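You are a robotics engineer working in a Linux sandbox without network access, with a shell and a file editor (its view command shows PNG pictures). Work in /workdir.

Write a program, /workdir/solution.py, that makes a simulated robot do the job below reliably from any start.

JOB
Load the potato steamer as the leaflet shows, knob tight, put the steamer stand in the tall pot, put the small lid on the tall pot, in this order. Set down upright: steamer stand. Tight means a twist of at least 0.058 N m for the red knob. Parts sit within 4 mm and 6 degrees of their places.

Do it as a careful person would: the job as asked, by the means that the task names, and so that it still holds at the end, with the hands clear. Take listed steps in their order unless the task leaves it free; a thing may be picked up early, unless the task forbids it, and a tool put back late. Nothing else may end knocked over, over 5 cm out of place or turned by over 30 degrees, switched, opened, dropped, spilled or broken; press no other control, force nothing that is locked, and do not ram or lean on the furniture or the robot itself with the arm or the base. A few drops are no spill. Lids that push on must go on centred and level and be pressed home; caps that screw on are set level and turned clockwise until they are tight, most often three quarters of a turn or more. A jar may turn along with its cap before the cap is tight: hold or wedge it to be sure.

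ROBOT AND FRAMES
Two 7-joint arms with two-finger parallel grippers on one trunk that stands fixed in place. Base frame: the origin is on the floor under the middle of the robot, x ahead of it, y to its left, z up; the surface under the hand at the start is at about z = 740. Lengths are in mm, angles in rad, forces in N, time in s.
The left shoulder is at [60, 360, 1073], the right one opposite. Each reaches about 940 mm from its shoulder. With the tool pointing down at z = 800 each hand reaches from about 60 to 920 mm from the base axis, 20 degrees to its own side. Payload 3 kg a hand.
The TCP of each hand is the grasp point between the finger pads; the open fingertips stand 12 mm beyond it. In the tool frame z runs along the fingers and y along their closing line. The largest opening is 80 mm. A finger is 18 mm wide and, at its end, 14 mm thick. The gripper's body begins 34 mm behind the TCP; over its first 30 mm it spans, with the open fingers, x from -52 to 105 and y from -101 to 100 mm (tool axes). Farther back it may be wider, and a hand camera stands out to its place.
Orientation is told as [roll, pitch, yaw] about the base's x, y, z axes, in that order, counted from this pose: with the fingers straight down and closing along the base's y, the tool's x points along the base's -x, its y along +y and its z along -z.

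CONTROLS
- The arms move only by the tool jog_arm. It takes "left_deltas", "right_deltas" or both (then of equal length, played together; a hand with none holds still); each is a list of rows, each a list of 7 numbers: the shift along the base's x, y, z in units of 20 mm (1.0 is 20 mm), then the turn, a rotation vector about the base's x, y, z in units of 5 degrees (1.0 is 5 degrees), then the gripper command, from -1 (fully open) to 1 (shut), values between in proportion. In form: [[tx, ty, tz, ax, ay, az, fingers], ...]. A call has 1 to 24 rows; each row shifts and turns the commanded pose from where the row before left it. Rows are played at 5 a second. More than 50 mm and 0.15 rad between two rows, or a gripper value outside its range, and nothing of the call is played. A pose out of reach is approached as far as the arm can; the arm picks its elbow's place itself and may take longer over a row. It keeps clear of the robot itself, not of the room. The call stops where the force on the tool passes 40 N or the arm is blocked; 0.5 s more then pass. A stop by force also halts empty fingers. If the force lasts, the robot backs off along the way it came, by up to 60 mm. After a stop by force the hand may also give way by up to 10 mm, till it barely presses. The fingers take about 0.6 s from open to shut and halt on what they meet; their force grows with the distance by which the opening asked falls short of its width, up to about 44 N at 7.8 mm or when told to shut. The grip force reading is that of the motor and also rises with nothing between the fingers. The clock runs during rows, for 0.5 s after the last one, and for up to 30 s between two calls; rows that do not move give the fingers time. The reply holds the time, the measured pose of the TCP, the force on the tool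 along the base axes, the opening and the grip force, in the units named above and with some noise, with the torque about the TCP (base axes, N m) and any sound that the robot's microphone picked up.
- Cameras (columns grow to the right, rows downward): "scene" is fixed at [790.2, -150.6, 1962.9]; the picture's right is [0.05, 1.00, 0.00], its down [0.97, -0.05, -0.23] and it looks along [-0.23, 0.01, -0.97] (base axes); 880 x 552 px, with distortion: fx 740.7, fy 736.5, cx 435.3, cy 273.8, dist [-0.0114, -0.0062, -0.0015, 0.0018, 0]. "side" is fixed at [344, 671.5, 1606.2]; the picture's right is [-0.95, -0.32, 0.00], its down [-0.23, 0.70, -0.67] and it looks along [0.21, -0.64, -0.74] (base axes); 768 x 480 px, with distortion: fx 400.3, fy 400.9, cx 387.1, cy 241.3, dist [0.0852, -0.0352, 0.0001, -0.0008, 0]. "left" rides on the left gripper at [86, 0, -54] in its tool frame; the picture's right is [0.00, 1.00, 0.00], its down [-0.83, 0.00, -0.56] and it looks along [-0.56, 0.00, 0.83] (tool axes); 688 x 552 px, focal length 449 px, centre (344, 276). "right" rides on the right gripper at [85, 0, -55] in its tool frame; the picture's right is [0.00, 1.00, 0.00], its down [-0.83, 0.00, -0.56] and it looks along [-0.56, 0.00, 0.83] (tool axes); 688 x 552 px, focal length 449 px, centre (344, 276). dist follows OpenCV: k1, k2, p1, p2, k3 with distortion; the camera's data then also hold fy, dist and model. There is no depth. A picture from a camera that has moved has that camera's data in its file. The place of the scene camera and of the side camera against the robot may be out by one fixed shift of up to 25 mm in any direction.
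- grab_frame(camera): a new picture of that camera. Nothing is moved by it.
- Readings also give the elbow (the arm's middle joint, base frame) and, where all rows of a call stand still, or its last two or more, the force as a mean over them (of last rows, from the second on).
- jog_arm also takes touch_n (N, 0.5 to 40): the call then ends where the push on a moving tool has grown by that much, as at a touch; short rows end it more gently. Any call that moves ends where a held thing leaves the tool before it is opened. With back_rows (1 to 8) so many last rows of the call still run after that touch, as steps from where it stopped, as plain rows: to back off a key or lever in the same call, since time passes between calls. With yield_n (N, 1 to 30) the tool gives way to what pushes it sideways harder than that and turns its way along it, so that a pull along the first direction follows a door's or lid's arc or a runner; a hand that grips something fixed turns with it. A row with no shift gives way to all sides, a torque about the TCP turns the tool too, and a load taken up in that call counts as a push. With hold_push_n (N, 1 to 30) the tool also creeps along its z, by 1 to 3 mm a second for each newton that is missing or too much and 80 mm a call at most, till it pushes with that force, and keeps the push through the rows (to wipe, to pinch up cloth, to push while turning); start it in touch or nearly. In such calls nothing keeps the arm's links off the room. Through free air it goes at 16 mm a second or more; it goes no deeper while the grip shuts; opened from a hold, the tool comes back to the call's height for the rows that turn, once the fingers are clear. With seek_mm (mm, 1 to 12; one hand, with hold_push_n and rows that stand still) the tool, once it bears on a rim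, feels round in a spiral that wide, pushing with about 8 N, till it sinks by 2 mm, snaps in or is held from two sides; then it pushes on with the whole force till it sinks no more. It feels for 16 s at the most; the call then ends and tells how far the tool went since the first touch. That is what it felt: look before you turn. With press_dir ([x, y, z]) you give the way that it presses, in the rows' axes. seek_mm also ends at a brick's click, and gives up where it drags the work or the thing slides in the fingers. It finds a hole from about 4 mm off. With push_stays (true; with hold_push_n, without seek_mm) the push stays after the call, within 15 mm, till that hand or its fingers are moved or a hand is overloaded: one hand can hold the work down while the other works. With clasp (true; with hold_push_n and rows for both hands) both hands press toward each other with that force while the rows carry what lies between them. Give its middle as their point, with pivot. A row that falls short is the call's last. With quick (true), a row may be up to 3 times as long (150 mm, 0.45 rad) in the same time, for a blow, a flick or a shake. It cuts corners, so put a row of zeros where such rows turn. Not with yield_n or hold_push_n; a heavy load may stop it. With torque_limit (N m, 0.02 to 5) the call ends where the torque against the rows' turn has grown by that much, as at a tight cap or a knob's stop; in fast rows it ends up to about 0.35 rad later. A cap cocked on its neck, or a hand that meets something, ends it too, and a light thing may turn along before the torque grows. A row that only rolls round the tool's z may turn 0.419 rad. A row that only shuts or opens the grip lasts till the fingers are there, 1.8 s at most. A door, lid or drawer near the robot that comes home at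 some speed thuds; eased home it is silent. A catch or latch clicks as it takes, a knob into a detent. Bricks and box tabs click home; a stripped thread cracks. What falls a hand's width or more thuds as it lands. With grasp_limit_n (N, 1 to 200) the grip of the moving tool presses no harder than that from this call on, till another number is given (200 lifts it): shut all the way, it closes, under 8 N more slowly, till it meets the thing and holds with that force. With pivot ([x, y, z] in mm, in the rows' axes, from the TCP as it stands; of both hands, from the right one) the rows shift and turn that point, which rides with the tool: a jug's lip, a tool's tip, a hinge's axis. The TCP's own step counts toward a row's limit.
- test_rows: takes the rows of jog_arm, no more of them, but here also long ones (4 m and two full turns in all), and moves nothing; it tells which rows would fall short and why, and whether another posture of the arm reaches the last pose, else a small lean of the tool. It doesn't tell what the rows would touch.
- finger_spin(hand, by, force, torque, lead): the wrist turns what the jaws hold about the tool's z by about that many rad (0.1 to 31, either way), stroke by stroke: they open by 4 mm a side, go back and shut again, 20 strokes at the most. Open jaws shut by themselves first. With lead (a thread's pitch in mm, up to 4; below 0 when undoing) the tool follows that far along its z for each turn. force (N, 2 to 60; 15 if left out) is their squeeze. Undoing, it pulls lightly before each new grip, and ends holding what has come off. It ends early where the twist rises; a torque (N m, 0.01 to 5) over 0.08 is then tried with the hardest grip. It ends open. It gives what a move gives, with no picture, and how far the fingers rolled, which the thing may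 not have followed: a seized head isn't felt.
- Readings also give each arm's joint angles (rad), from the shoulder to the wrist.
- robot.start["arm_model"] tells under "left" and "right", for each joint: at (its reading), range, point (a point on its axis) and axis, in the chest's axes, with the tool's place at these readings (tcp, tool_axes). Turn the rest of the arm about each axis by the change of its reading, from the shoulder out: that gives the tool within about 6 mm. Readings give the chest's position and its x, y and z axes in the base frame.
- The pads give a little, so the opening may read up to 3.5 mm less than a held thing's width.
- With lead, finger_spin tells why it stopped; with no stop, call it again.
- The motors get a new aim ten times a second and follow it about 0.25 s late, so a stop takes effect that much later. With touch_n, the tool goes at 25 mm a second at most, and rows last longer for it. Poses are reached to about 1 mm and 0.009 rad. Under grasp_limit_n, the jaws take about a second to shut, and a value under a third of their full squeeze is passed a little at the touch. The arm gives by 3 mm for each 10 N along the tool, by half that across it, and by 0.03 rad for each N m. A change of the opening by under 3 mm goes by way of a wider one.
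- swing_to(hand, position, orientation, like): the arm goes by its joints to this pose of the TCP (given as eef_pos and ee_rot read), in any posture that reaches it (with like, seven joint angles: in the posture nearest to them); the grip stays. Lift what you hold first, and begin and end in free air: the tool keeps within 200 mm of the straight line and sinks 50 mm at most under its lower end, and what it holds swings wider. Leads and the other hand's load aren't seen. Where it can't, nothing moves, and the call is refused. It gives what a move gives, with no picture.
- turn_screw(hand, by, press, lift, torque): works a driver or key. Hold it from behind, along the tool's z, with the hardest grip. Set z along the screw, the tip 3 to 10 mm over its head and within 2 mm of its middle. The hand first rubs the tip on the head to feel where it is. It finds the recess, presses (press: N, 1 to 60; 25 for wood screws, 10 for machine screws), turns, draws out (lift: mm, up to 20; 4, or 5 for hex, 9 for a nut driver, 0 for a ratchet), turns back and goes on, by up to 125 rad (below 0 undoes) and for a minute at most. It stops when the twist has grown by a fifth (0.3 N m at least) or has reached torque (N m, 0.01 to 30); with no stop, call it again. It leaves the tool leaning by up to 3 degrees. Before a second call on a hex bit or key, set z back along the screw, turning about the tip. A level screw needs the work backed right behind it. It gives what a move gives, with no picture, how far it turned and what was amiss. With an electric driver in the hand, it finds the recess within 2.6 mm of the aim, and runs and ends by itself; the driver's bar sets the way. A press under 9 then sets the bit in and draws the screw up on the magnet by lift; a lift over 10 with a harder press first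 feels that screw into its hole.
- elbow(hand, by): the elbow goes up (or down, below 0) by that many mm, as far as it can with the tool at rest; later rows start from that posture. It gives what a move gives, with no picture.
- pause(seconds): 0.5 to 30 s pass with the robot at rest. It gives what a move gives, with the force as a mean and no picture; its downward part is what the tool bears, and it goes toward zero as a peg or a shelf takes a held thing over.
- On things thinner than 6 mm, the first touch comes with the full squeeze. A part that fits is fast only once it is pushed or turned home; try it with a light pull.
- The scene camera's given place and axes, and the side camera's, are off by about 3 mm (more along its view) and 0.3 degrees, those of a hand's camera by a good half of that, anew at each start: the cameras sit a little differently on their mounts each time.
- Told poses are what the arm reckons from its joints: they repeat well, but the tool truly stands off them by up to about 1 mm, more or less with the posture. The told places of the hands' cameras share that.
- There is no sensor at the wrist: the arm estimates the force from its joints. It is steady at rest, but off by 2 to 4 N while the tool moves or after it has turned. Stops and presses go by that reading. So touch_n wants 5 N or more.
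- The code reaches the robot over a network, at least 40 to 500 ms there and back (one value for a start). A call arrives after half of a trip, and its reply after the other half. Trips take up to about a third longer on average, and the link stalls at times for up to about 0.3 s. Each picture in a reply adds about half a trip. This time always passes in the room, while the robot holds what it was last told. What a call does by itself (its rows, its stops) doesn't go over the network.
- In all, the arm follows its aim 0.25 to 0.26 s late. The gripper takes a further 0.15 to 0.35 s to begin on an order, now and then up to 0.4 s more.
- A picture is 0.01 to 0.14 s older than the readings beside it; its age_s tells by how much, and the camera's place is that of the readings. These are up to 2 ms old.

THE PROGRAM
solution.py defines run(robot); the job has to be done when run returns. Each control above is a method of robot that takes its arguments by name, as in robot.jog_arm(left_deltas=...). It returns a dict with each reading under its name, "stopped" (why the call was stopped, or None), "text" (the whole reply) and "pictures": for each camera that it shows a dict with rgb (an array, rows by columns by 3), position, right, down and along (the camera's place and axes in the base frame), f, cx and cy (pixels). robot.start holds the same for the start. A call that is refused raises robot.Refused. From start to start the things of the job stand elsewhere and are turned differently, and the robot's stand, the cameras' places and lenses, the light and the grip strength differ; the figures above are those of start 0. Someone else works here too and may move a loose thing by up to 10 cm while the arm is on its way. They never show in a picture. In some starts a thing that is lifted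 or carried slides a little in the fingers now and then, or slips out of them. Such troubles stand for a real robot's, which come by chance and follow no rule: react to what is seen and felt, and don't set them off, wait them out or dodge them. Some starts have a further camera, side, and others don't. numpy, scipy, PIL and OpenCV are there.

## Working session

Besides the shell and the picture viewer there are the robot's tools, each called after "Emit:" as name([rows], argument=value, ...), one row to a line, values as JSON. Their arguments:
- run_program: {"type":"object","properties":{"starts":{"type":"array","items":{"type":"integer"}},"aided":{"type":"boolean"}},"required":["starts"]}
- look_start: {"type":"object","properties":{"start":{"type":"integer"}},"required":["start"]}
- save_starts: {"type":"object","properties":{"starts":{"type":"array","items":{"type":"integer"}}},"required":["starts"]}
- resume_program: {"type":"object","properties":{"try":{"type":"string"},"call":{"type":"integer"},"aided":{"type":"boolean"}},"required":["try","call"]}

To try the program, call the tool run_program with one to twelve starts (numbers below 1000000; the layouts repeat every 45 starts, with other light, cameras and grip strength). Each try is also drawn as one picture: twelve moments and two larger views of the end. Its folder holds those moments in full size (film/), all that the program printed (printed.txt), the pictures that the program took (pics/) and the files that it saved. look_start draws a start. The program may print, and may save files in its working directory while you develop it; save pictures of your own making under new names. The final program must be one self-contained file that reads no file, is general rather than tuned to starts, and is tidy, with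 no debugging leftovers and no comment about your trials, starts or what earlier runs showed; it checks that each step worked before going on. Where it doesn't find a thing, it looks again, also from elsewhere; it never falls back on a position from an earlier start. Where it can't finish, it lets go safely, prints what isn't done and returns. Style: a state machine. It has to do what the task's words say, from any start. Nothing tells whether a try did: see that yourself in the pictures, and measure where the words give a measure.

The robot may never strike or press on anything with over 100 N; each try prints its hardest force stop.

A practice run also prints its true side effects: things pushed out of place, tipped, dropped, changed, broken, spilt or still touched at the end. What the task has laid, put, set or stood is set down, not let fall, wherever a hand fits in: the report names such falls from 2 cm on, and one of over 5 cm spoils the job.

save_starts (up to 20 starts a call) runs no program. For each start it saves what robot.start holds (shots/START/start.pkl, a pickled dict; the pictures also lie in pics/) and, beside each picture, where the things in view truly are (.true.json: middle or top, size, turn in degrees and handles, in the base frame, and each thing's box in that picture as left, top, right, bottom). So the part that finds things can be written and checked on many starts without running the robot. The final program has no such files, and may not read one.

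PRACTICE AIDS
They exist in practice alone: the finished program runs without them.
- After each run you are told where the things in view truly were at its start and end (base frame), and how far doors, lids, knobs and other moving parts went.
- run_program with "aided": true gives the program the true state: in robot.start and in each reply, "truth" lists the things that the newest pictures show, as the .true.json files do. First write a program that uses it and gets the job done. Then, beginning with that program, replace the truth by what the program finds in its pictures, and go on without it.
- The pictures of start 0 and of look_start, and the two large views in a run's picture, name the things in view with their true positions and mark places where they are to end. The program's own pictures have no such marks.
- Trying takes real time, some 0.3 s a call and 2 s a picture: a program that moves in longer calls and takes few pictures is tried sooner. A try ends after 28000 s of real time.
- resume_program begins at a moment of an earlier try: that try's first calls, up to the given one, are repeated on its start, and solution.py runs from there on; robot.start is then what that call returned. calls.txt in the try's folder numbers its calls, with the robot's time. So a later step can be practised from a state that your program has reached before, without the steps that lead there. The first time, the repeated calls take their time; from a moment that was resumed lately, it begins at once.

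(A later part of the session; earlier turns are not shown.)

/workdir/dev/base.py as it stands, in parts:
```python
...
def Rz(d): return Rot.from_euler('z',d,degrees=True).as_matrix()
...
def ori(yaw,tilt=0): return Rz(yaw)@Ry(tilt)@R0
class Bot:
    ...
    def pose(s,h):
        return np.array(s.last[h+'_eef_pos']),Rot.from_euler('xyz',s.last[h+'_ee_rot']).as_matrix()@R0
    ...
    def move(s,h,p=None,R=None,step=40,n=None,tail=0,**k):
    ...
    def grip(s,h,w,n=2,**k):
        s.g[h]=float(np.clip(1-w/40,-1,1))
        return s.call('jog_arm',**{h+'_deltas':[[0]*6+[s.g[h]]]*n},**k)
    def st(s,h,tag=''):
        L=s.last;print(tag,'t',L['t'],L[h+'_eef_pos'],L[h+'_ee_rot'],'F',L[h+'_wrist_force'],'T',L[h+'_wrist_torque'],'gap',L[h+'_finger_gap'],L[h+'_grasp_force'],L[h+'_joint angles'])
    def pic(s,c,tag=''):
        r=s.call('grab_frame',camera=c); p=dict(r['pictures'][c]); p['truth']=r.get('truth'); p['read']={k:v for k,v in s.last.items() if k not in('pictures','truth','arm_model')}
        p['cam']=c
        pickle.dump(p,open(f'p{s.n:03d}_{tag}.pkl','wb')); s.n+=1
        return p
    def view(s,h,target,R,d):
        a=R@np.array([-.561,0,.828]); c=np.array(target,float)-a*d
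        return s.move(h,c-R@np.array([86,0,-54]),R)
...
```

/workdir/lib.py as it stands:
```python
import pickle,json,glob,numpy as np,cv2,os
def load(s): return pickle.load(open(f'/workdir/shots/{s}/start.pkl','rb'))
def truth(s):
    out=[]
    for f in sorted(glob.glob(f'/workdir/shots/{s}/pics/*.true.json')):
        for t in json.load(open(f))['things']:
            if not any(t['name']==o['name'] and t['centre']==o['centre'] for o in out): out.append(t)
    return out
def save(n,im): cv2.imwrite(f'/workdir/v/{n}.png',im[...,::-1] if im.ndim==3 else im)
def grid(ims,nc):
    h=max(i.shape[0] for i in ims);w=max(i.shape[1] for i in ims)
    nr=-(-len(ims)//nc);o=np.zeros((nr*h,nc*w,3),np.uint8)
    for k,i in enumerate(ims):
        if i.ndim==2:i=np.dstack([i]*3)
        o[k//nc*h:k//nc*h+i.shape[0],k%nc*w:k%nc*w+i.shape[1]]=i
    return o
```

View /workdir/v/a.png

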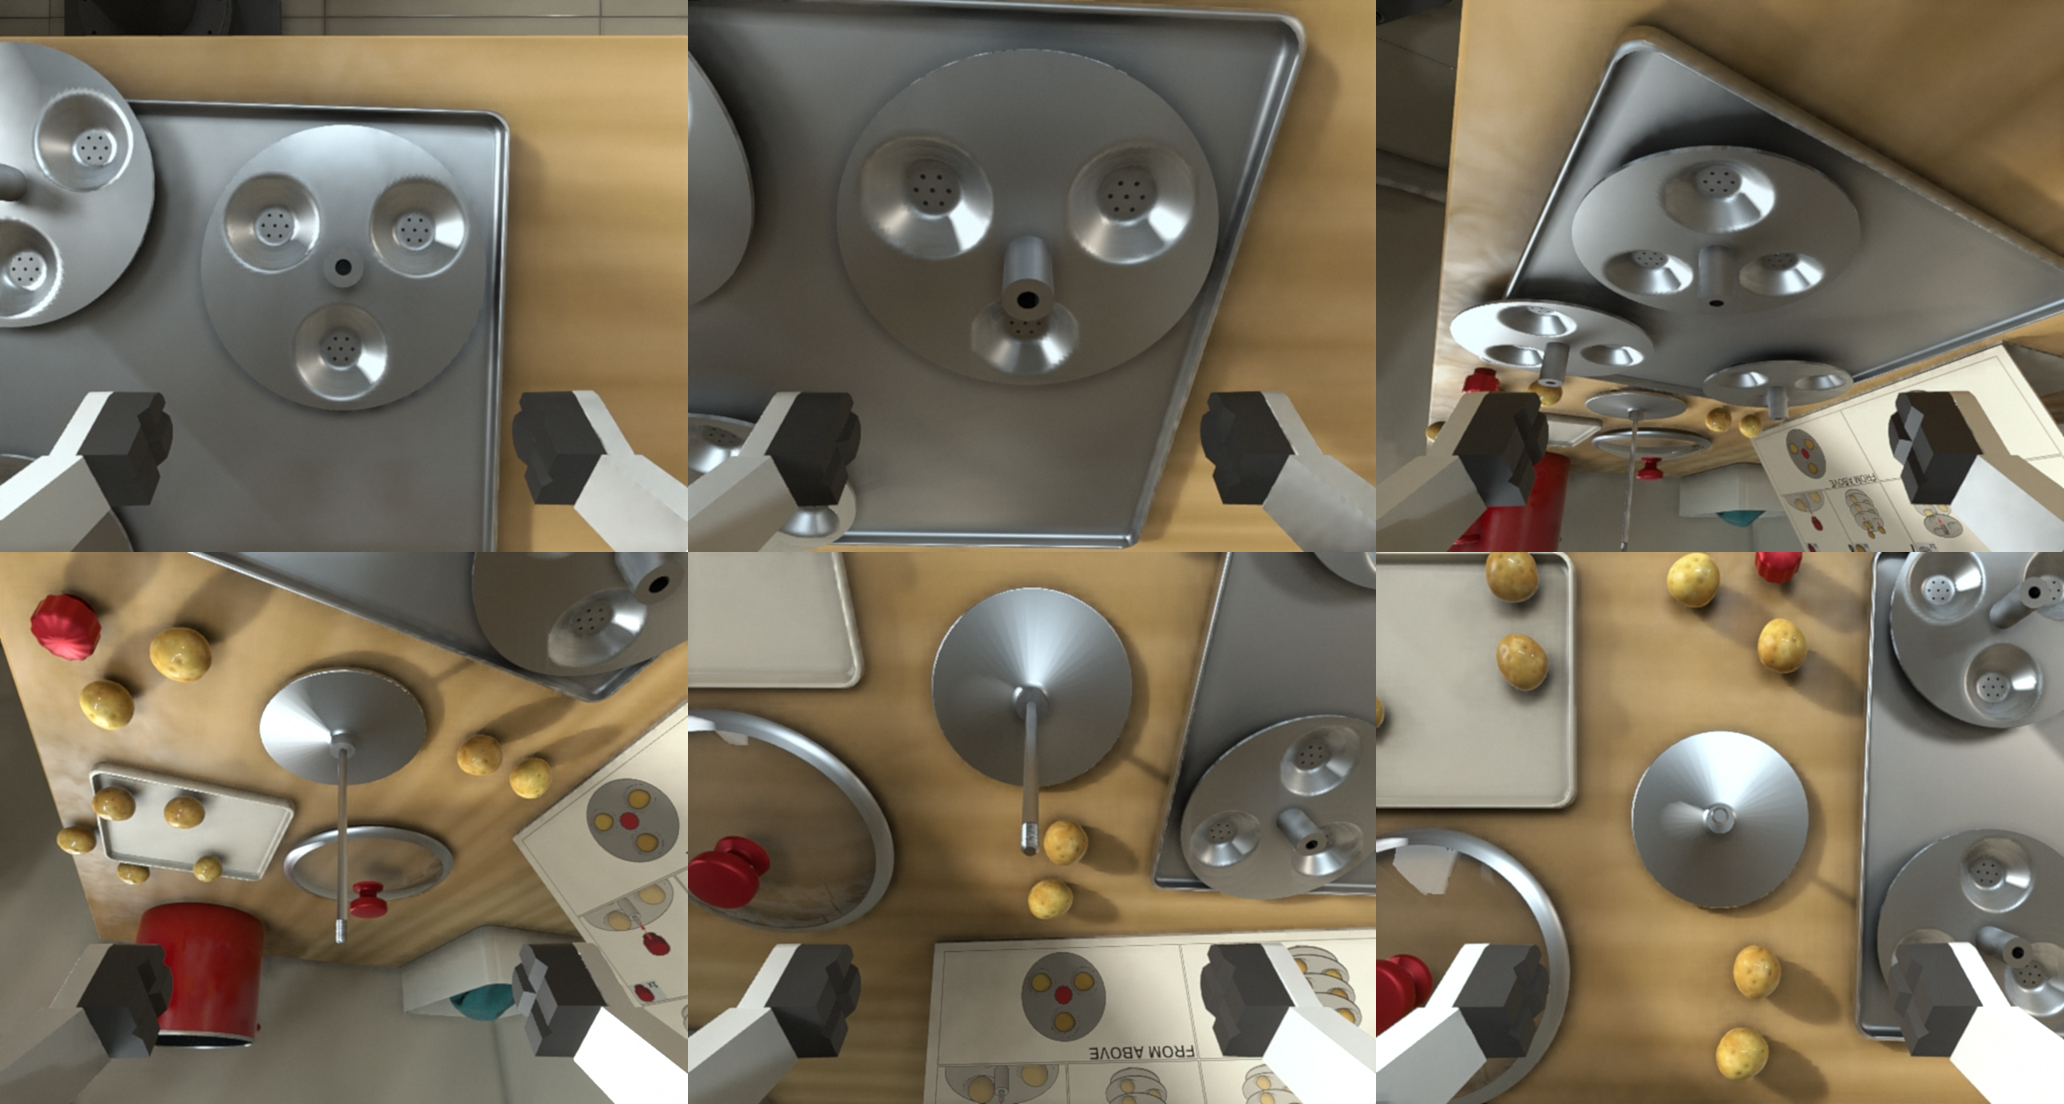

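View /workdir/v/b.png

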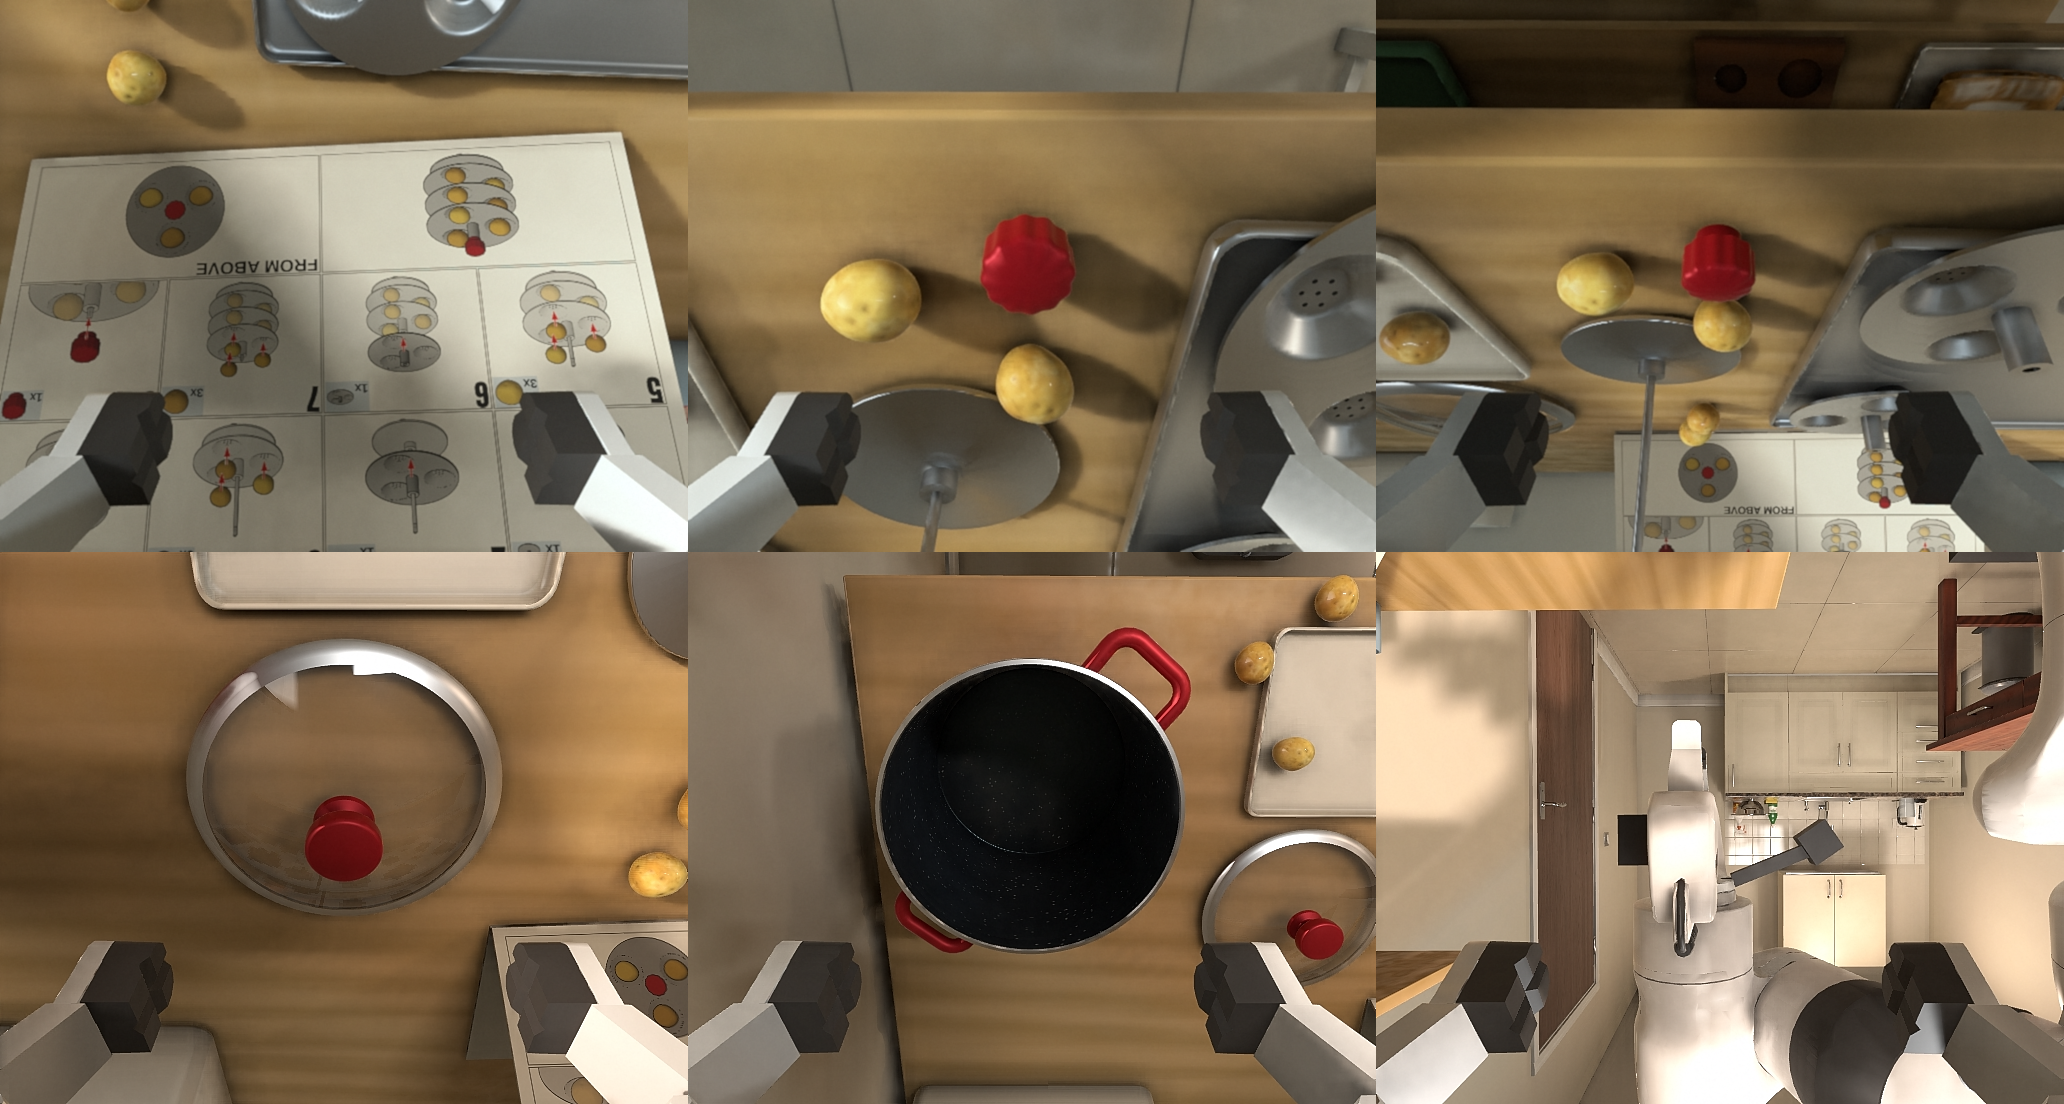

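```bash
cd /workdir; cat >> lib.py <<'E'
def pics(run):
    fs=sorted(glob.glob(f'/workdir/runs/{run}*/p[0-9]*.pkl'))
    return [dict(pickle.load(open(f,'rb')),file=f) for f in fs]
def proj(p,X):
    d=np.asarray(X,float)-p['position']; z=d@p['along']
    return np.stack([p['cx']+p['f']*(d@p['right'])/z,p['cy']+p.get('fy',p['f'])*(d@p['down'])/z],-1)
def plane(p,o,ex,ey,half,res):
    a=np.arange(-half,half+1e-6,res); U,V=np.meshgrid(a,a)
    uv=proj(p,np.array(o,float)+U[...,None]*np.array(ex)+V[...,None]*np.array(ey)).astype(np.float32)
    return cv2.remap(p['rgb'],uv[...,0],uv[...,1],cv2.INTER_CUBIC)
def ruled(im,half,res,st=10):
    im=im.copy();o=im.copy()
    for a in np.arange(-(half//st)*st,half+1,st):
        k=int(round((a+half)/res)); c=(0,255,0) if a%(5*st)==0 else (0,200,255)
        cv2.line(o,(k,0),(k,9999),c,1);cv2.line(o,(0,k),(9999,k),c,1)
        cv2.putText(im,str(int(a)),(k+1,10),0,.33,(255,0,255));cv2.putText(im,str(int(a)),(0,k-1),0,.33,(255,0,255))
    return cv2.addWeighted(im,.75,o,.25,0)
E
python3 -c "
from lib import *
P=pics('003')
r=P[11]['read']; print(r['left_eef_pos'],r['left_ee_rot'],P[11]['position'])
a=ruled(plane(P[11],np.array(r['left_eef_pos'])+[-30,0,70],[-1,0,0],[0,0,-1],100,1/3),100,1/3)
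d=np.array([603,8,0])-P[3]['position'];d[2]=0;d/=np.linalg.norm(d);ex=[d[1],-d[0],0]
b=ruled(plane(P[3],[603,8,820],ex,[0,0,-1],100,1/3),100,1/3)
c=ruled(plane(P[0],[513,361,757],[0,1,0],[1,0,0],75,1/4),75,1/4)
d=np.array([431,46,0])-P[8]['position'];d[2]=0;d/=np.linalg.norm(d);ex=[d[1],-d[0],0]
e=ruled(plane(P[0],[513,361,786],[0,1,0],[1,0,0],15,1/20),15,1/20,2)
save('a',grid([a,b,c,e],2))
"
```

```text
[500.6, 200.0, 1050.3] [0.0, -0.003, 0.0] [ 479.6 -130.9 1100.5]
```

View /workdir/v/a.png

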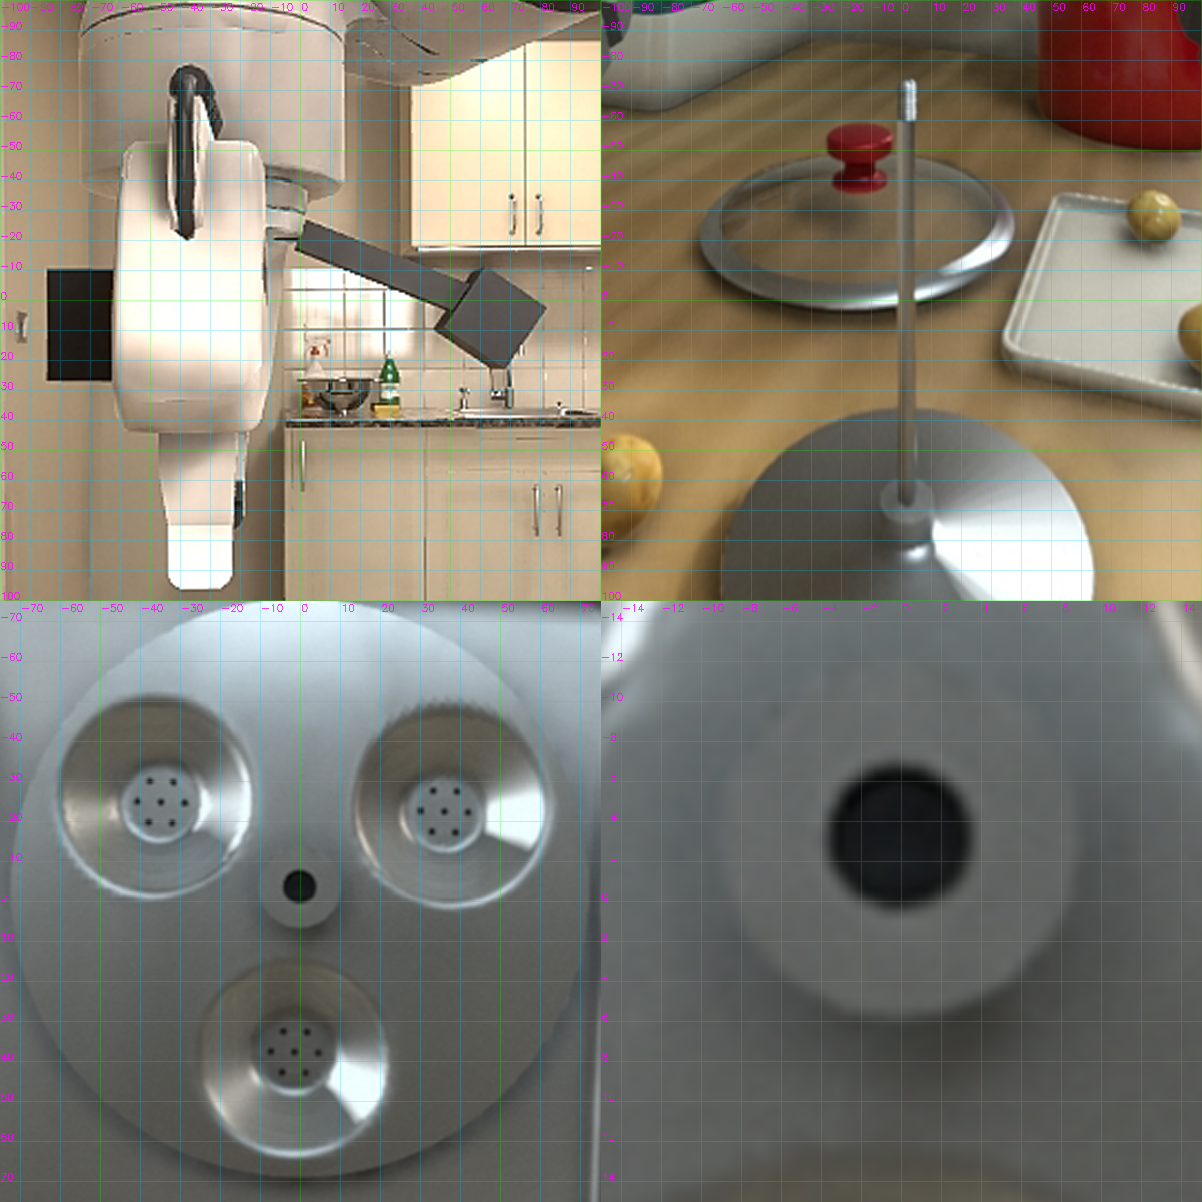

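```bash
cd /workdir; cat > dev/e2.py <<'E'
def run(robot):
    b=Bot(robot); L='left';Rr='right'
    c=np.array([460,415,765.])
    print(robot.test_rows(left_deltas=[[10,0,-10,0,0,0,-1],[10,0,0,0,0,0,-1]]))
    print(robot.test_rows(left_deltas=[[-5,0,-10,0,0,-18,-1]]))
    for yaw,tilt,d in [(0,34,330),(0,0,200),(80,0,200),(-80,0,200),(-160,0,200),(-90,34,200)]:
        b.view(L,c,ori(yaw,tilt),d); b.move(L,n=2); b.st(L);b.pic(L,'cal')
    R=ori(-70,40)
    b.grip(L,50)
    b.move(L,[460,415,830],R,tail=2);b.pic(L,'pre')
    b.move(L,[460,415,778],R,step=15,tail=2);b.st(L,'at')
    b.grip(L,0,n=5);b.st(L,'shut');b.pic(L,'held0')
    b.move(L,[460,415,1000],R,tail=2);b.st(L,'up');b.pic(L,'held1')
    R=ori(20,40)
    b.move(L,[520,100,1050],R,tail=2);b.st(L)
    b.move(Rr,[560,-250,1050],ori(70,-30))
    b.view(Rr,[520,100,1020],ori(80,-72),230);b.st(Rr);b.pic(Rr,'under')
    b.move(Rr,[560,-150,1020],ori(80,-50))
    b.view(Rr,[591,64,880],ori(80,-48),270);b.st(Rr);b.pic(Rr,'watch')
    S=np.array([t for t in b.truth if 'stand' in t['name']][0]['centre']);S[2]=0;print(S)
    back=Rz(20)@[1,0,0]
    b.move(L,S+[0,0,945]+back*95,R,tail=2);b.st(L);b.pic(L,'tip')
    for off in [3,2,1.3,0.6,0]:
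        b.move(L,S+[off,0,938],R,tail=2);b.move(L,S+[off,0,938],R,tail=2);b.st(L,f'off{off}');b.pic(Rr,'above')
        r=b.move(L,S+[off,0,924],R,step=2,touch_n=6);b.st(L,'down');b.pic(Rr,'down')
        print([(t['centre'],t['tilt']) for t in b.truth if 'stand' in t['name'] or 'plate' in t['name']])
        if not r['stopped']: break
    b.pic(L,'in')
    r=b.move(L,S+[0,0,780],R,step=5,touch_n=8);print(r['text']);b.pic(Rr,'bottom');b.pic(L,'bottom')
    print([(t['centre'],t['tilt'],t['foot_top_z']) for t in b.truth if 'stand' in t['name'] or 'plate' in t['name']])
    b.grip(L,40,n=5);b.pic(L,'rel')
    print([(t['centre'],t['tilt'],t['foot_top_z']) for t in b.truth if 'stand' in t['name'] or 'plate' in t['name']])
    b.move(L,S+[0,0,950],R,tail=2);b.pic(L,'after')
E
cat dev/base.py dev/e2.py > solution.py
```

```text
(no output)
```

Emit:
run_program(starts=[1], aided=true)

```text
start 1: the program ran to its end; ended at 80 s after 51 calls; force stops 0; side effects: none; picture: runs/004_start1/film.png
truly, at the start (base frame, mm): steamer stand middle [591.0, 64.0, 819.0], turned 17.0 degrees; steaming plate middle [460.0, 415.0, 765.0], turned -90.0 degrees; scrubbed potato middle [443.0, -60.0, 758.0], turned -177.0 degrees; scrubbed potato middle [424.0, -4.0, 754.0], turned -153.0 degrees; scrubbed potato middle [358.0, -148.0, 754.0], turned -114.0 degrees; steaming plate middle [460.0, 245.0, 765.0], turned -90.0 degrees; scrubbed potato middle [412.0, 102.0, 754.0], turned -174.0 degrees; scrubbed potato middle [460.0, -125.0, 758.0], turned -82.0 degrees; scrubbed potato middle [521.0, -187.0, 758.0], turned 67.0 degrees; steaming plate middle [620.0, 415.0, 765.0], turned -90.0 degrees; scrubbed potato middle [360.0, -13.0, 754.0],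 turned 112.0 degrees; scrubbed potato middle [377.0, -230.0, 754.0], turned -67.0 degrees; scrubbed potato middle [711.0, 78.0, 754.0], turned -20.0 degrees; red knob middle [683.0, 205.0, 757.0], turned -101.0 degrees; tall pot middle [568.0, -365.0, 824.0], turned -98.0 degrees; small lid middle [670.0, -140.0, 771.0], turned -90.0 degrees
truly, at the end (base frame, mm): steamer stand middle [591.0, 64.0, 819.0], turned 17.0 degrees; steaming plate middle [592.0, 63.0, 781.0], turned 0.0 degrees; scrubbed potato middle [443.0, -60.0, 758.0], turned -177.0 degrees; scrubbed potato middle [424.0, -4.0, 754.0], turned -153.0 degrees; scrubbed potato middle [358.0, -148.0, 754.0], turned -114.0 degrees; steaming plate middle [460.0, 245.0, 765.0], turned -90.0 degrees; scrubbed potato middle [412.0, 102.0, 754.0], turned -174.0 degrees; scrubbed potato middle [460.0, -125.0, 758.0], turned -82.0 degrees; scrubbed potato middle [521.0, -187.0, 758.0], turned 67.0 degrees; steaming plate middle [620.0, 415.0, 765.0], turned -90.0 degrees; scrubbed potato middle [360.0, -13.0, 754.0], turned 112.0 degrees; scrubbed potato middle [377.0, -230.0, 754.0], turned -67.0 degrees; scrubbed potato middle [711.0, 78.0, 754.0], turned -20.0 degrees; red knob middle [683.0, 205.0, 757.0], turned -101.0 degrees; tall pot middle [568.0, -365.0, 824.0], turned -98.0 degrees; small lid middle [670.0, -140.0, 771.0], turned -90.0 degrees
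 [0.0, 0.696, 0.351] F [-0.5, 2.2, -0.9] T [-0.14, -0.06, 0.04] gap 17.7 32.7 [0.248, 0.283, 0.11, 1.756, 0.403, 1.658, 0.63]
 t 51.3 [495.3, -40.2, 1020.8] [0.011, -1.255, 1.38] F [0.1, 2.5, 1.0] T [0.49, 0.2, 0.1] gap 80.0 0.2 [0.485, -0.031, -0.061, 2.478, 1.84, 0.948, -2.433]
 t 55.1 [561.5, -102.7, 944.6] [-0.005, -0.838, 1.399] F [-2.1, 3.5, 1.6] T [-0.09, -0.06, 0.0] gap 80.0 0.2 [0.426, 0.168, -0.073, 2.306, 1.398, 0.719, -2.189]
[591.  64.   0.]
 t 57.9 [680.5, 96.9, 945.1] [0.0, 0.697, 0.349] F [-3.6, -1.4, 0.6] T [0.24, -0.44, -0.05] gap 17.7 32.8 [0.225, 0.995, 0.096, 0.86, 0.332, 1.852, 0.649]
off3 t 62.0 [594.0, 64.1, 937.5] [0.0, 0.697, 0.349] F [-1.0, -1.5, -2.4] T [0.38, -0.06, -0.09] gap 17.7 32.9 [0.276, 0.663, 0.115, 1.459, 0.374, 1.569, 0.628]
down t 64.9 [593.5, 64.1, 924.9] [0.0, 0.697, 0.349] F [-0.3, -1.3, 2.5] T [-0.02, -0.24, 0.18] gap 17.7 33.3 [0.276, 0.679, 0.115, 1.468, 0.374, 1.548, 0.62]
[([592.0, 64.0, 820.0], 0), ([593.0, 64.0, 912.0], 1), ([460.0, 245.0, 765.0], 0), ([620.0, 415.0, 765.0], 0)]
STOP jog_arm stopped in row 3 (left hand): the force on the tool changed by as much as was asked; the commanded pose now lies on the row's line, as far along as the tool got
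t: 73.2
left_eef_pos: [592.1, 63.4, 801.0]
left_ee_rot: [0.002, 0.705, 0.351]
left_wrist_force: [1.8, 1.5, 0.3]
left_wrist_torque: [-0.17, 0.16, -0.16]
left_finger_gap: 17.7
left_grasp_force: 32.8
left_joint angles: [0.286, 0.88, 0.112, 1.454, 0.368, 1.381, 0.555]
left_elbow: [341.3, 266.8, 1210.9]
right_eef_pos: [561.0, -102.5, 944.2]
right_ee_rot: [-0.005, -0.838, 1.399]
right_wrist_force: [-0.4, 1.5, 1.7]
right_wrist_torque: [0.01, 0.11, 0.21]
right_finger_gap: 80.0
right_grasp_force: 0.0
right_joint angles: [0.426, 0.168, -0.073, 2.307, 1.398, 0.719, -2.189]
right_elbow: [184.1, -310.4, 1370.9]
left joints allow a turn about the tool's z of: [4.887, -1.745]
chest position: [0.1, -0.2, 1072.9]
chest axes: [[1.0, 0.0, 0.0], [0.0, 1.0, 0.0], [0.0, 0.0, 1.0]]
stopped in row 3 (left hand): the force on the tool changed by as much as was asked; the commanded pose now lies on the row's line, as far along as the tool got
[([591.0, 64.0, 819.0], 0, [740.0, 899.0]), ([592.0, 63.0, 788.0], 0, [767.0, 810.0]), ([460.0, 245.0, 765.0], 0, [744.0, 786.0]), ([620.0, 415.0, 765.0], 0, [744.0, 786.0])]
[([591.0, 64.0, 819.0], 0, [740.0, 899.0]), ([592.0, 63.0, 781.0], 0, [760.0, 802.0]), ([460.0, 245.0, 765.0], 0, [744.0, 786.0]), ([620.0, 415.0, 765.0], 0, [744.0, 786.0])]
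```

```bash
cd /workdir; head -22 runs/004*/printed.txt | cut -c1-1200;  python3 -c "
from lib import *
P=pics('004')
print([p['file'][-14:] for p in P])
save('a',grid([P[i]['rgb'][::-1,::-1] if P[i]['cam']=='right' else P[i]['rgb'] for i in [8,9,11,12,15,16]],3))
"
```

```text
{'stopped': None, 'text': 'left hand would fall short: row 2 (row 2: the arm is stretched; short by 181.0 mm and 0.0 rad; no clear posture reaches the last pose from here)', 'left hand would fall short': 'row 2 (row 2: the arm is stretched; short by 181.0 mm and 0.0 rad; no clear posture reaches the last pose from here)', 'truth': [{'name': 'steamer stand', 'centre': [591.0, 64.0, 819.0], 'size': [120.0, 120.0, 159.0], 'yaw': 17.0, 'tilt': 0, 'foot_top_z': [740.0, 899.0], 'handles': [[591.0, 64.0, 866.0]]}, {'name': 'steaming plate', 'centre': [460.0, 415.0, 765.0], 'size': [143.0, 145.0, 42.0], 'yaw': -90.0, 'tilt': 0, 'foot_top_z': [744.0, 786.0]}, {'name': 'scrubbed potato', 'centre': [443.0, -60.0, 758.0], 'size': [34.0, 30.0, 28.0], 'yaw': -177.0, 'tilt': 0, 'foot_top_z': [744.0, 772.0]}, {'name': 'scrubbed potato', 'centre': [424.0, -4.0, 754.0], 'size': [34.0, 30.0, 28.0], 'yaw': -153.0, 'tilt': 0, 'foot_top_z': [740.0, 768.0]}, {'name': 'scrubbed potato', 'centre': [358.0, -148.0, 754.0], 'size': [34.0, 30.0, 28.0], 'yaw': -114.0, 'tilt': 0, 'foot_top_z': [740.0, 768.0]}, {'name': 'steaming plate', 'centre': [460.0, 245.0, 765.0], 'size': [143.0, 145.0, 42.0], 'yaw': -90.0,
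{'stopped': None, 'text': 'every row is in reach', 'every row is in reach': '', 'truth': [{'name': 'steamer stand', 'centre': [591.0, 64.0, 819.0], 'size': [120.0, 120.0, 159.0], 'yaw': 17.0, 'tilt': 0, 'foot_top_z': [740.0, 899.0], 'handles': [[591.0, 64.0, 866.0]]}, {'name': 'steaming plate', 'centre': [460.0, 415.0, 765.0], 'size': [143.0, 145.0, 42.0], 'yaw': -90.0, 'tilt': 0, 'foot_top_z': [744.0, 786.0]}, {'name': 'scrubbed potato', 'centre': [443.0, -60.0, 758.0], 'size': [34.0, 30.0, 28.0], 'yaw': -177.0, 'tilt': 0, 'foot_top_z': [744.0, 772.0]}, {'name': 'scrubbed potato', 'centre': [424.0, -4.0, 754.0], 'size': [34.0, 30.0, 28.0], 'yaw': -153.0, 'tilt': 0, 'foot_top_z': [740.0, 768.0]}, {'name': 'scrubbed potato', 'centre': [358.0, -148.0, 754.0], 'size': [34.0, 30.0, 28.0], 'yaw': -114.0, 'tilt': 0, 'foot_top_z': [740.0, 768.0]}, {'name': 'steaming plate', 'centre': [460.0, 245.0, 765.0], 'size': [143.0, 145.0, 42.0], 'yaw': -90.0, 'tilt': 0, 'foot_top_z': [744.0, 786.0]}, {'name': 'scrubbed potato', 'centre': [412.0, 102.0, 754.0], 'size': [34.0, 30.0, 28.0], 'yaw': -174.0, 'tilt': 0, 'foot_top_z': [740.0, 768.0]}, {'name': 'scrubbed potato', 'centre': [460.0, -125.0, 7
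 t 4.2 [500.3, 414.8, 1002.2] [0.0, 0.597, 0.0] F [-1.0, 0.5, -0.1] T [-0.04, -0.17, 0.15] gap 80.0 0.1 [-0.033, 0.136, -0.068, 2.044, -0.049, 1.555, -0.087]
 t 8.2 [433.9, 415.0, 876.6] [0.0, -0.004, -0.002] F [-1.0, -0.1, 1.2] T [-0.05, -0.15, 0.06] gap 80.0 0.1 [-0.054, -0.099, -0.098, 2.8, -0.023, 0.438, -0.133]
 t 13.1 [456.0, 388.8, 876.5] [-0.002, 0.005, 1.398] F [-0.2, -0.1, -5.6] T [0.03, -0.06, -0.28] gap 80.0 0.1 [-0.105, -0.049, 0.031, 2.738, 0.016, 0.452, 1.311]
 t 19.9 [456.3, 440.5, 876.4] [0.005, -0.006, -1.391] F [-4.2, 0.4, 3.5] T [-0.07, -0.66, 0.15] gap 80.0 0.1 [-0.066, -0.033, -0.136, 2.719, 0.002, 0.45, -1.593]
 t 24.8 [484.3, 424.2, 876.6] [-0.003, 0.005, -2.792] F [-4.3, 1.1, 6.0] T [-0.48, -0.57, 0.32] gap 80.0 0.2 [-0.037, 0.026, -0.112, 2.639, -0.002, 0.473, -2.937]
 t 29.7 [460.6, 374.1, 872.9] [-0.004, 0.592, -1.574] F [-4.5, 1.0, 4.0] T [-0.26, -0.43, 0.08] gap 80.0 0.0 [0.112, 0.045, 0.021, 2.616, -0.888, 0.794, -0.703]
at t 36.7 [460.1, 415.2, 777.9] [0.0, 0.705, -1.216] F [-3.0, 0.3, 3.4] T [-0.23, -0.49, 0.1] gap 49.9 0.0 [0.099, 0.408, -0.04, 2.429, -0.88, 0.853, -0.38]
shut t 39.0 [460.0, 415.1, 778.0] [0.0, 0.703, -1.218] F [-4.2, 0.2, 3.4] T [-0.28, -0.51, -0.07] gap 17.7 33.3 [0.099, 0.408, -0.038, 2.429, -0.88, 0.853, -0.38]
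up t 42.0 [459.8, 414.9, 1000.3] [0.004, 0.698, -1.218] F [-3.1, 0.5, 2.6] T [-0.27, -0.38, 0.1] gap 17.7 33.0 [0.108, -0.148, 0.012, 2.459, -0.644, 1.264, -0.759]
 t 46.3 [519.9, 100.8, 1049.9] [0.0, 0.696, 0.351] F [-0.5, 2.2, -0.9] T [-0.14, -0.06, 0.04] gap 17.7 32.7 [0.248, 0.283, 0.11, 1.756, 0.403, 1.658, 0.63]
 t 51.3 [495.3, -40.2, 1020.8] [0.011, -1.255, 1.38] F [0.1, 2.5, 1.0] T [0.49, 0.2, 0.1] gap 80.0 0.2 [0.485, -0.031, -0.061, 2.478, 1.84, 0.948, -2.433]
 t 55.1 [561.5, -102.7, 944.6] [-0.005, -0.838, 1.399] F [-2.1, 3.5, 1.6] T [-0.09, -0.06, 0.0] gap 80.0 0.2 [0.426, 0.168, -0.073, 2.306, 1.398, 0.719, -2.189]
[591.  64.   0.]
 t 57.9 [680.5, 96.9, 945.1] [0.0, 0.697, 0.349] F [-3.6, -1.4, 0.6] T [0.24, -0.44, -0.05] gap 17.7 32.8 [0.225, 0.995, 0.096, 0.86, 0.332, 1.852, 0.649]
off3 t 62.0 [594.0, 64.1, 937.5] [0.0, 0.697, 0.349] F [-1.0, -1.5, -2.4] T [0.38, -0.06, -0.09] gap 17.7 32.9 [0.276, 0.663, 0.115, 1.459, 0.374, 1.569, 0.628]
down t 64.9 [593.5, 64.1, 924.9] [0.0, 0.697, 0.349] F [-0.3, -1.3, 2.5] T [-0.02, -0.24, 0.18] gap 17.7 33.3 [0.276, 0.679, 0.115, 1.468, 0.374, 1.548, 0.62]
[([592.0, 64.0, 820.0], 0), ([593.0, 64.0, 912.0], 1), ([460.0, 245.0, 765.0], 0), ([620.0, 415.0, 765.0], 0)]
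STOP jog_arm stopped in row 3 (left hand): the force on the tool changed by as much as was asked; the commanded pose now lies on the row's line, as far along as the tool got
t: 73.2
left_eef_pos: [592.1, 63.4, 801.0]
['1/p000_cal.pkl', '1/p001_cal.pkl', '1/p002_cal.pkl', '1/p003_cal.pkl', '1/p004_cal.pkl', '1/p005_cal.pkl', '1/p006_pre.pkl', 'p007_held0.pkl', 'p008_held1.pkl', 'p009_under.pkl', 'p010_watch.pkl', '1/p011_tip.pkl', 'p012_above.pkl', '/p013_down.pkl', 't1/p014_in.pkl', '015_bottom.pkl', '016_bottom.pkl', '1/p017_rel.pkl', 'p018_after.pkl']
```

View /workdir/v/a.png

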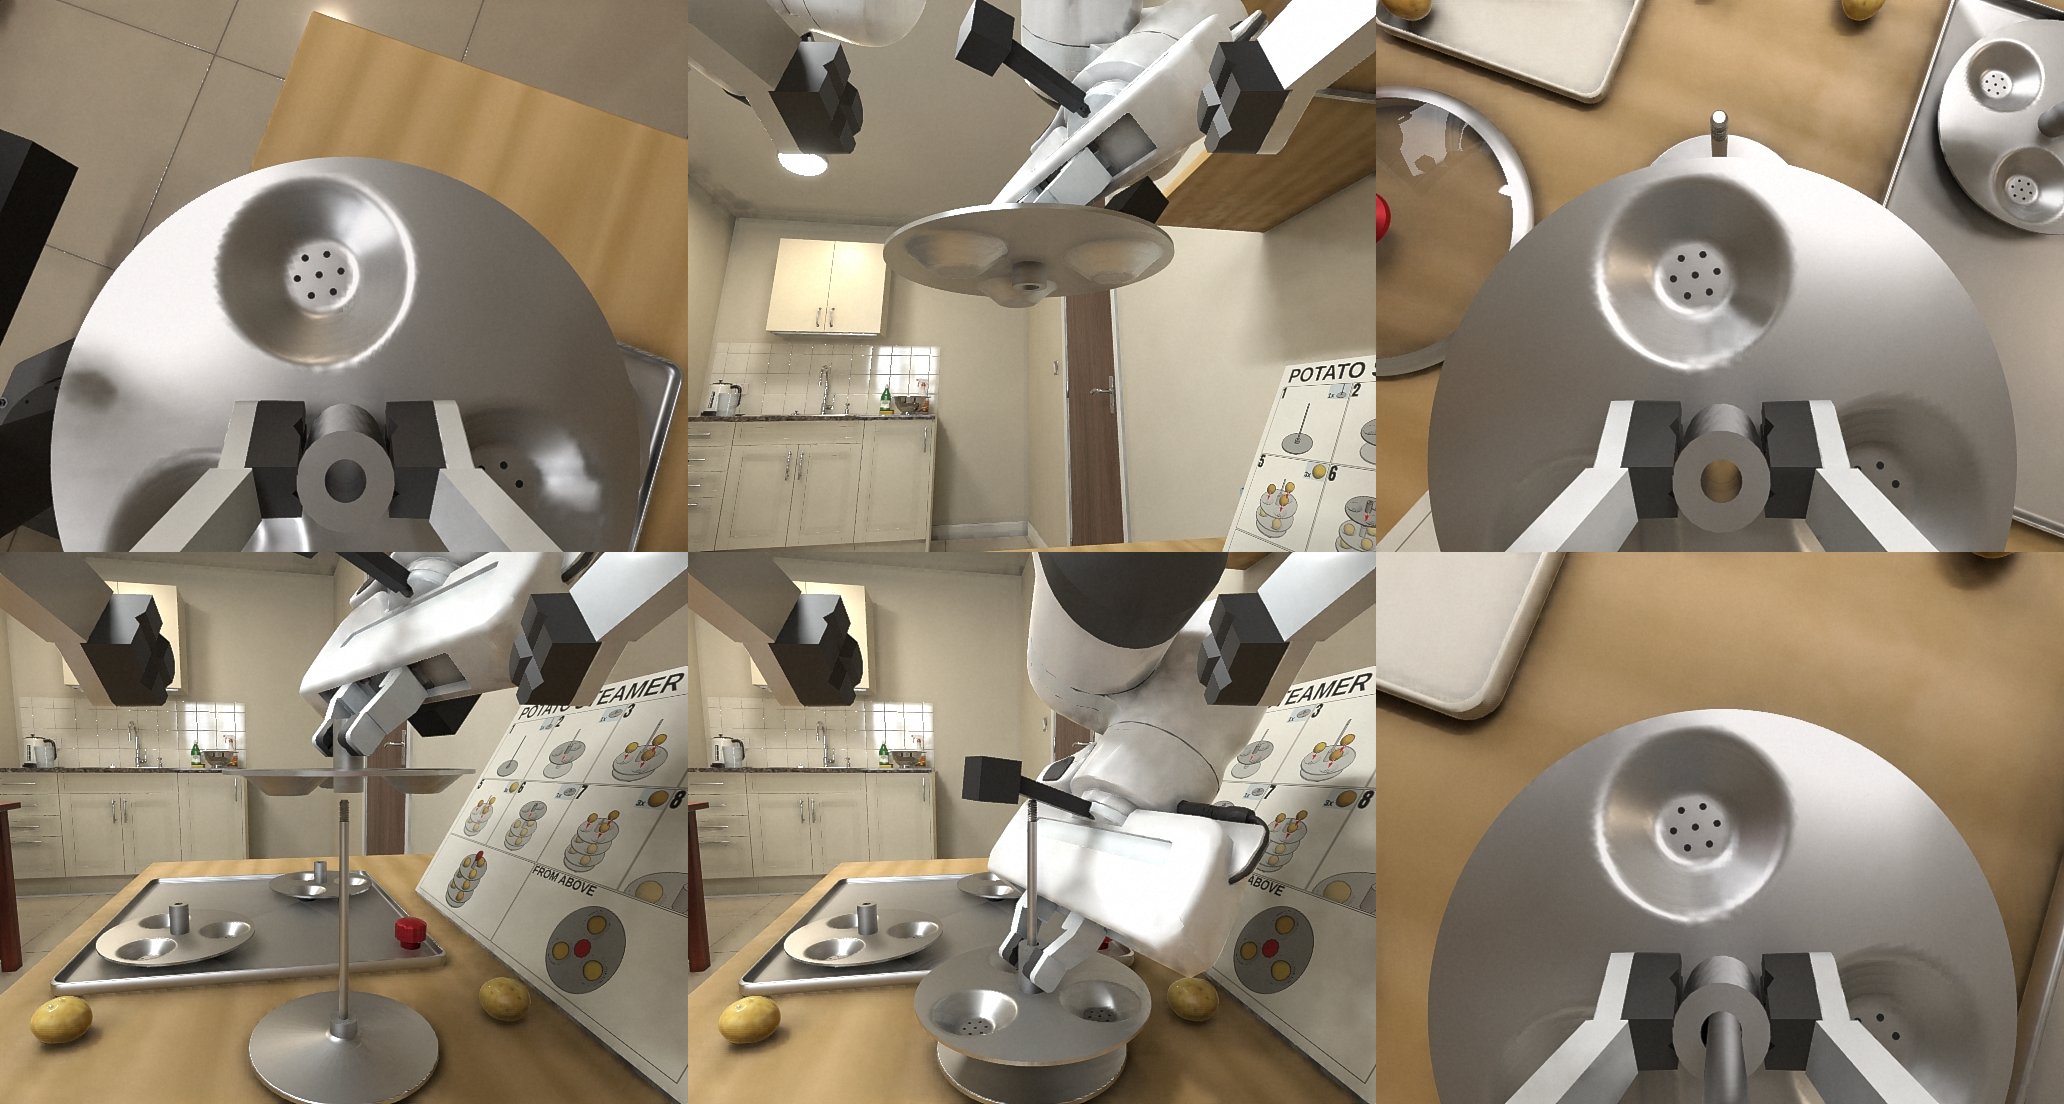

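```bash
cd /workdir; tail -2 runs/004*/calls.txt; cat > dev/e3.py <<'E'
def run(robot):
    b=Bot(robot); L='left';Rr='right'; b.g[L]=0
    S=np.array([591,64,0.])
    def rep(tag):
        b.pic(Rr,tag); print(tag,[(t['name'][-5:],t['centre'],t['yaw'],t['tilt'],t['foot_top_z']) for t in b.truth if np.hypot(*(np.array(t['centre'])-S)[:2])<70])
    def potato(p,yp,cup,yq,tilt,dz,off=0):
        p=np.array(p,float)
        b.move(L,[*b.pose(L)[0][:2],950]); b.g[L]=1-50/40
        b.move(L,[p[0],p[1],950],ori(yp,tilt)); b.move(L,p+[0,0,60],tail=1);b.pic(L,'pot_pre'); b.move(L,p+[0,0,dz],ori(yp,tilt),step=20,tail=1)
        b.grip(L,0,n=3,grasp_limit_n=15); b.st(L,'potato')
        b.move(L,[p[0],p[1],950]);b.pic(L,'pot_held')
        q=S+Rz(cup)@[43,0,0]
        b.move(L,q+[0,0,950],ori(yq,tilt)); b.move(L,q+[0,0,800],ori(yq,tilt)); b.move(L,q+[0,0,770],ori(yq,tilt),step=4,touch_n=6); b.st(L,'down'); rep('down')
        b.grip(L,44,n=3); rep('rel')
        b.move(L,q+[0,0,950])
    potato([412,102,754],0,90,-90+20,-20,4)
    potato([424,-4,754],27,210,30,-20,7)
    for P in ([460,245],[620,415]):
        R=ori(-70,45) if P[1]>300 else ori(50,45)
        b.g[L]=1-50/40
        b.move(L,[*P,950],R); b.move(L,[*P,830],R,tail=1);b.move(L,[*P,780],R,step=15,tail=2);b.st(L,'at')
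        b.grip(L,0,n=3,grasp_limit_n=200); b.move(L,[*P,960],R)
        R=ori(20,45) if P[1]>300 else ori(20,45)
        b.move(L,S+[0,0,960],R);b.move(L,S+[0,0,940],R,tail=1)
        zt=844-6 if P[1]<300 else 886-6
        b.move(L,S+[0,0,zt-4],R,step=5,touch_n=8);b.st(L,'seat');rep('seat')
        b.grip(L,40,n=2);b.move(L,S+[0,0,950],R)
    R=ori(0,0); b.g[L]=1-50/40
    b.move(L,[660,205,950],R);b.move(L,[683,205,830],R,tail=1);b.pic(L,'knob_pre');b.move(L,[683,205,766],R,step=15,tail=1,touch_n=8)
    b.grip(L,0,n=3);b.st(L,'knob');b.move(L,[683,205,950],R);b.pic(L,'knob_held')
    b.move(L,S+[30,0,950],R,tail=1);b.pic(L,'knob_tip');b.move(L,S+[0,0,926],R,tail=2);rep('above');b.pic(L,'knob_above')
    r=b.move(L,S+[0,0,900],R,step=2,touch_n=6);b.st(L,'set');rep('set')
E
cat dev/base.py dev/e3.py > solution.py
```

```text
50 79.3 s jog_arm
51 79.7 s grab_frame
```

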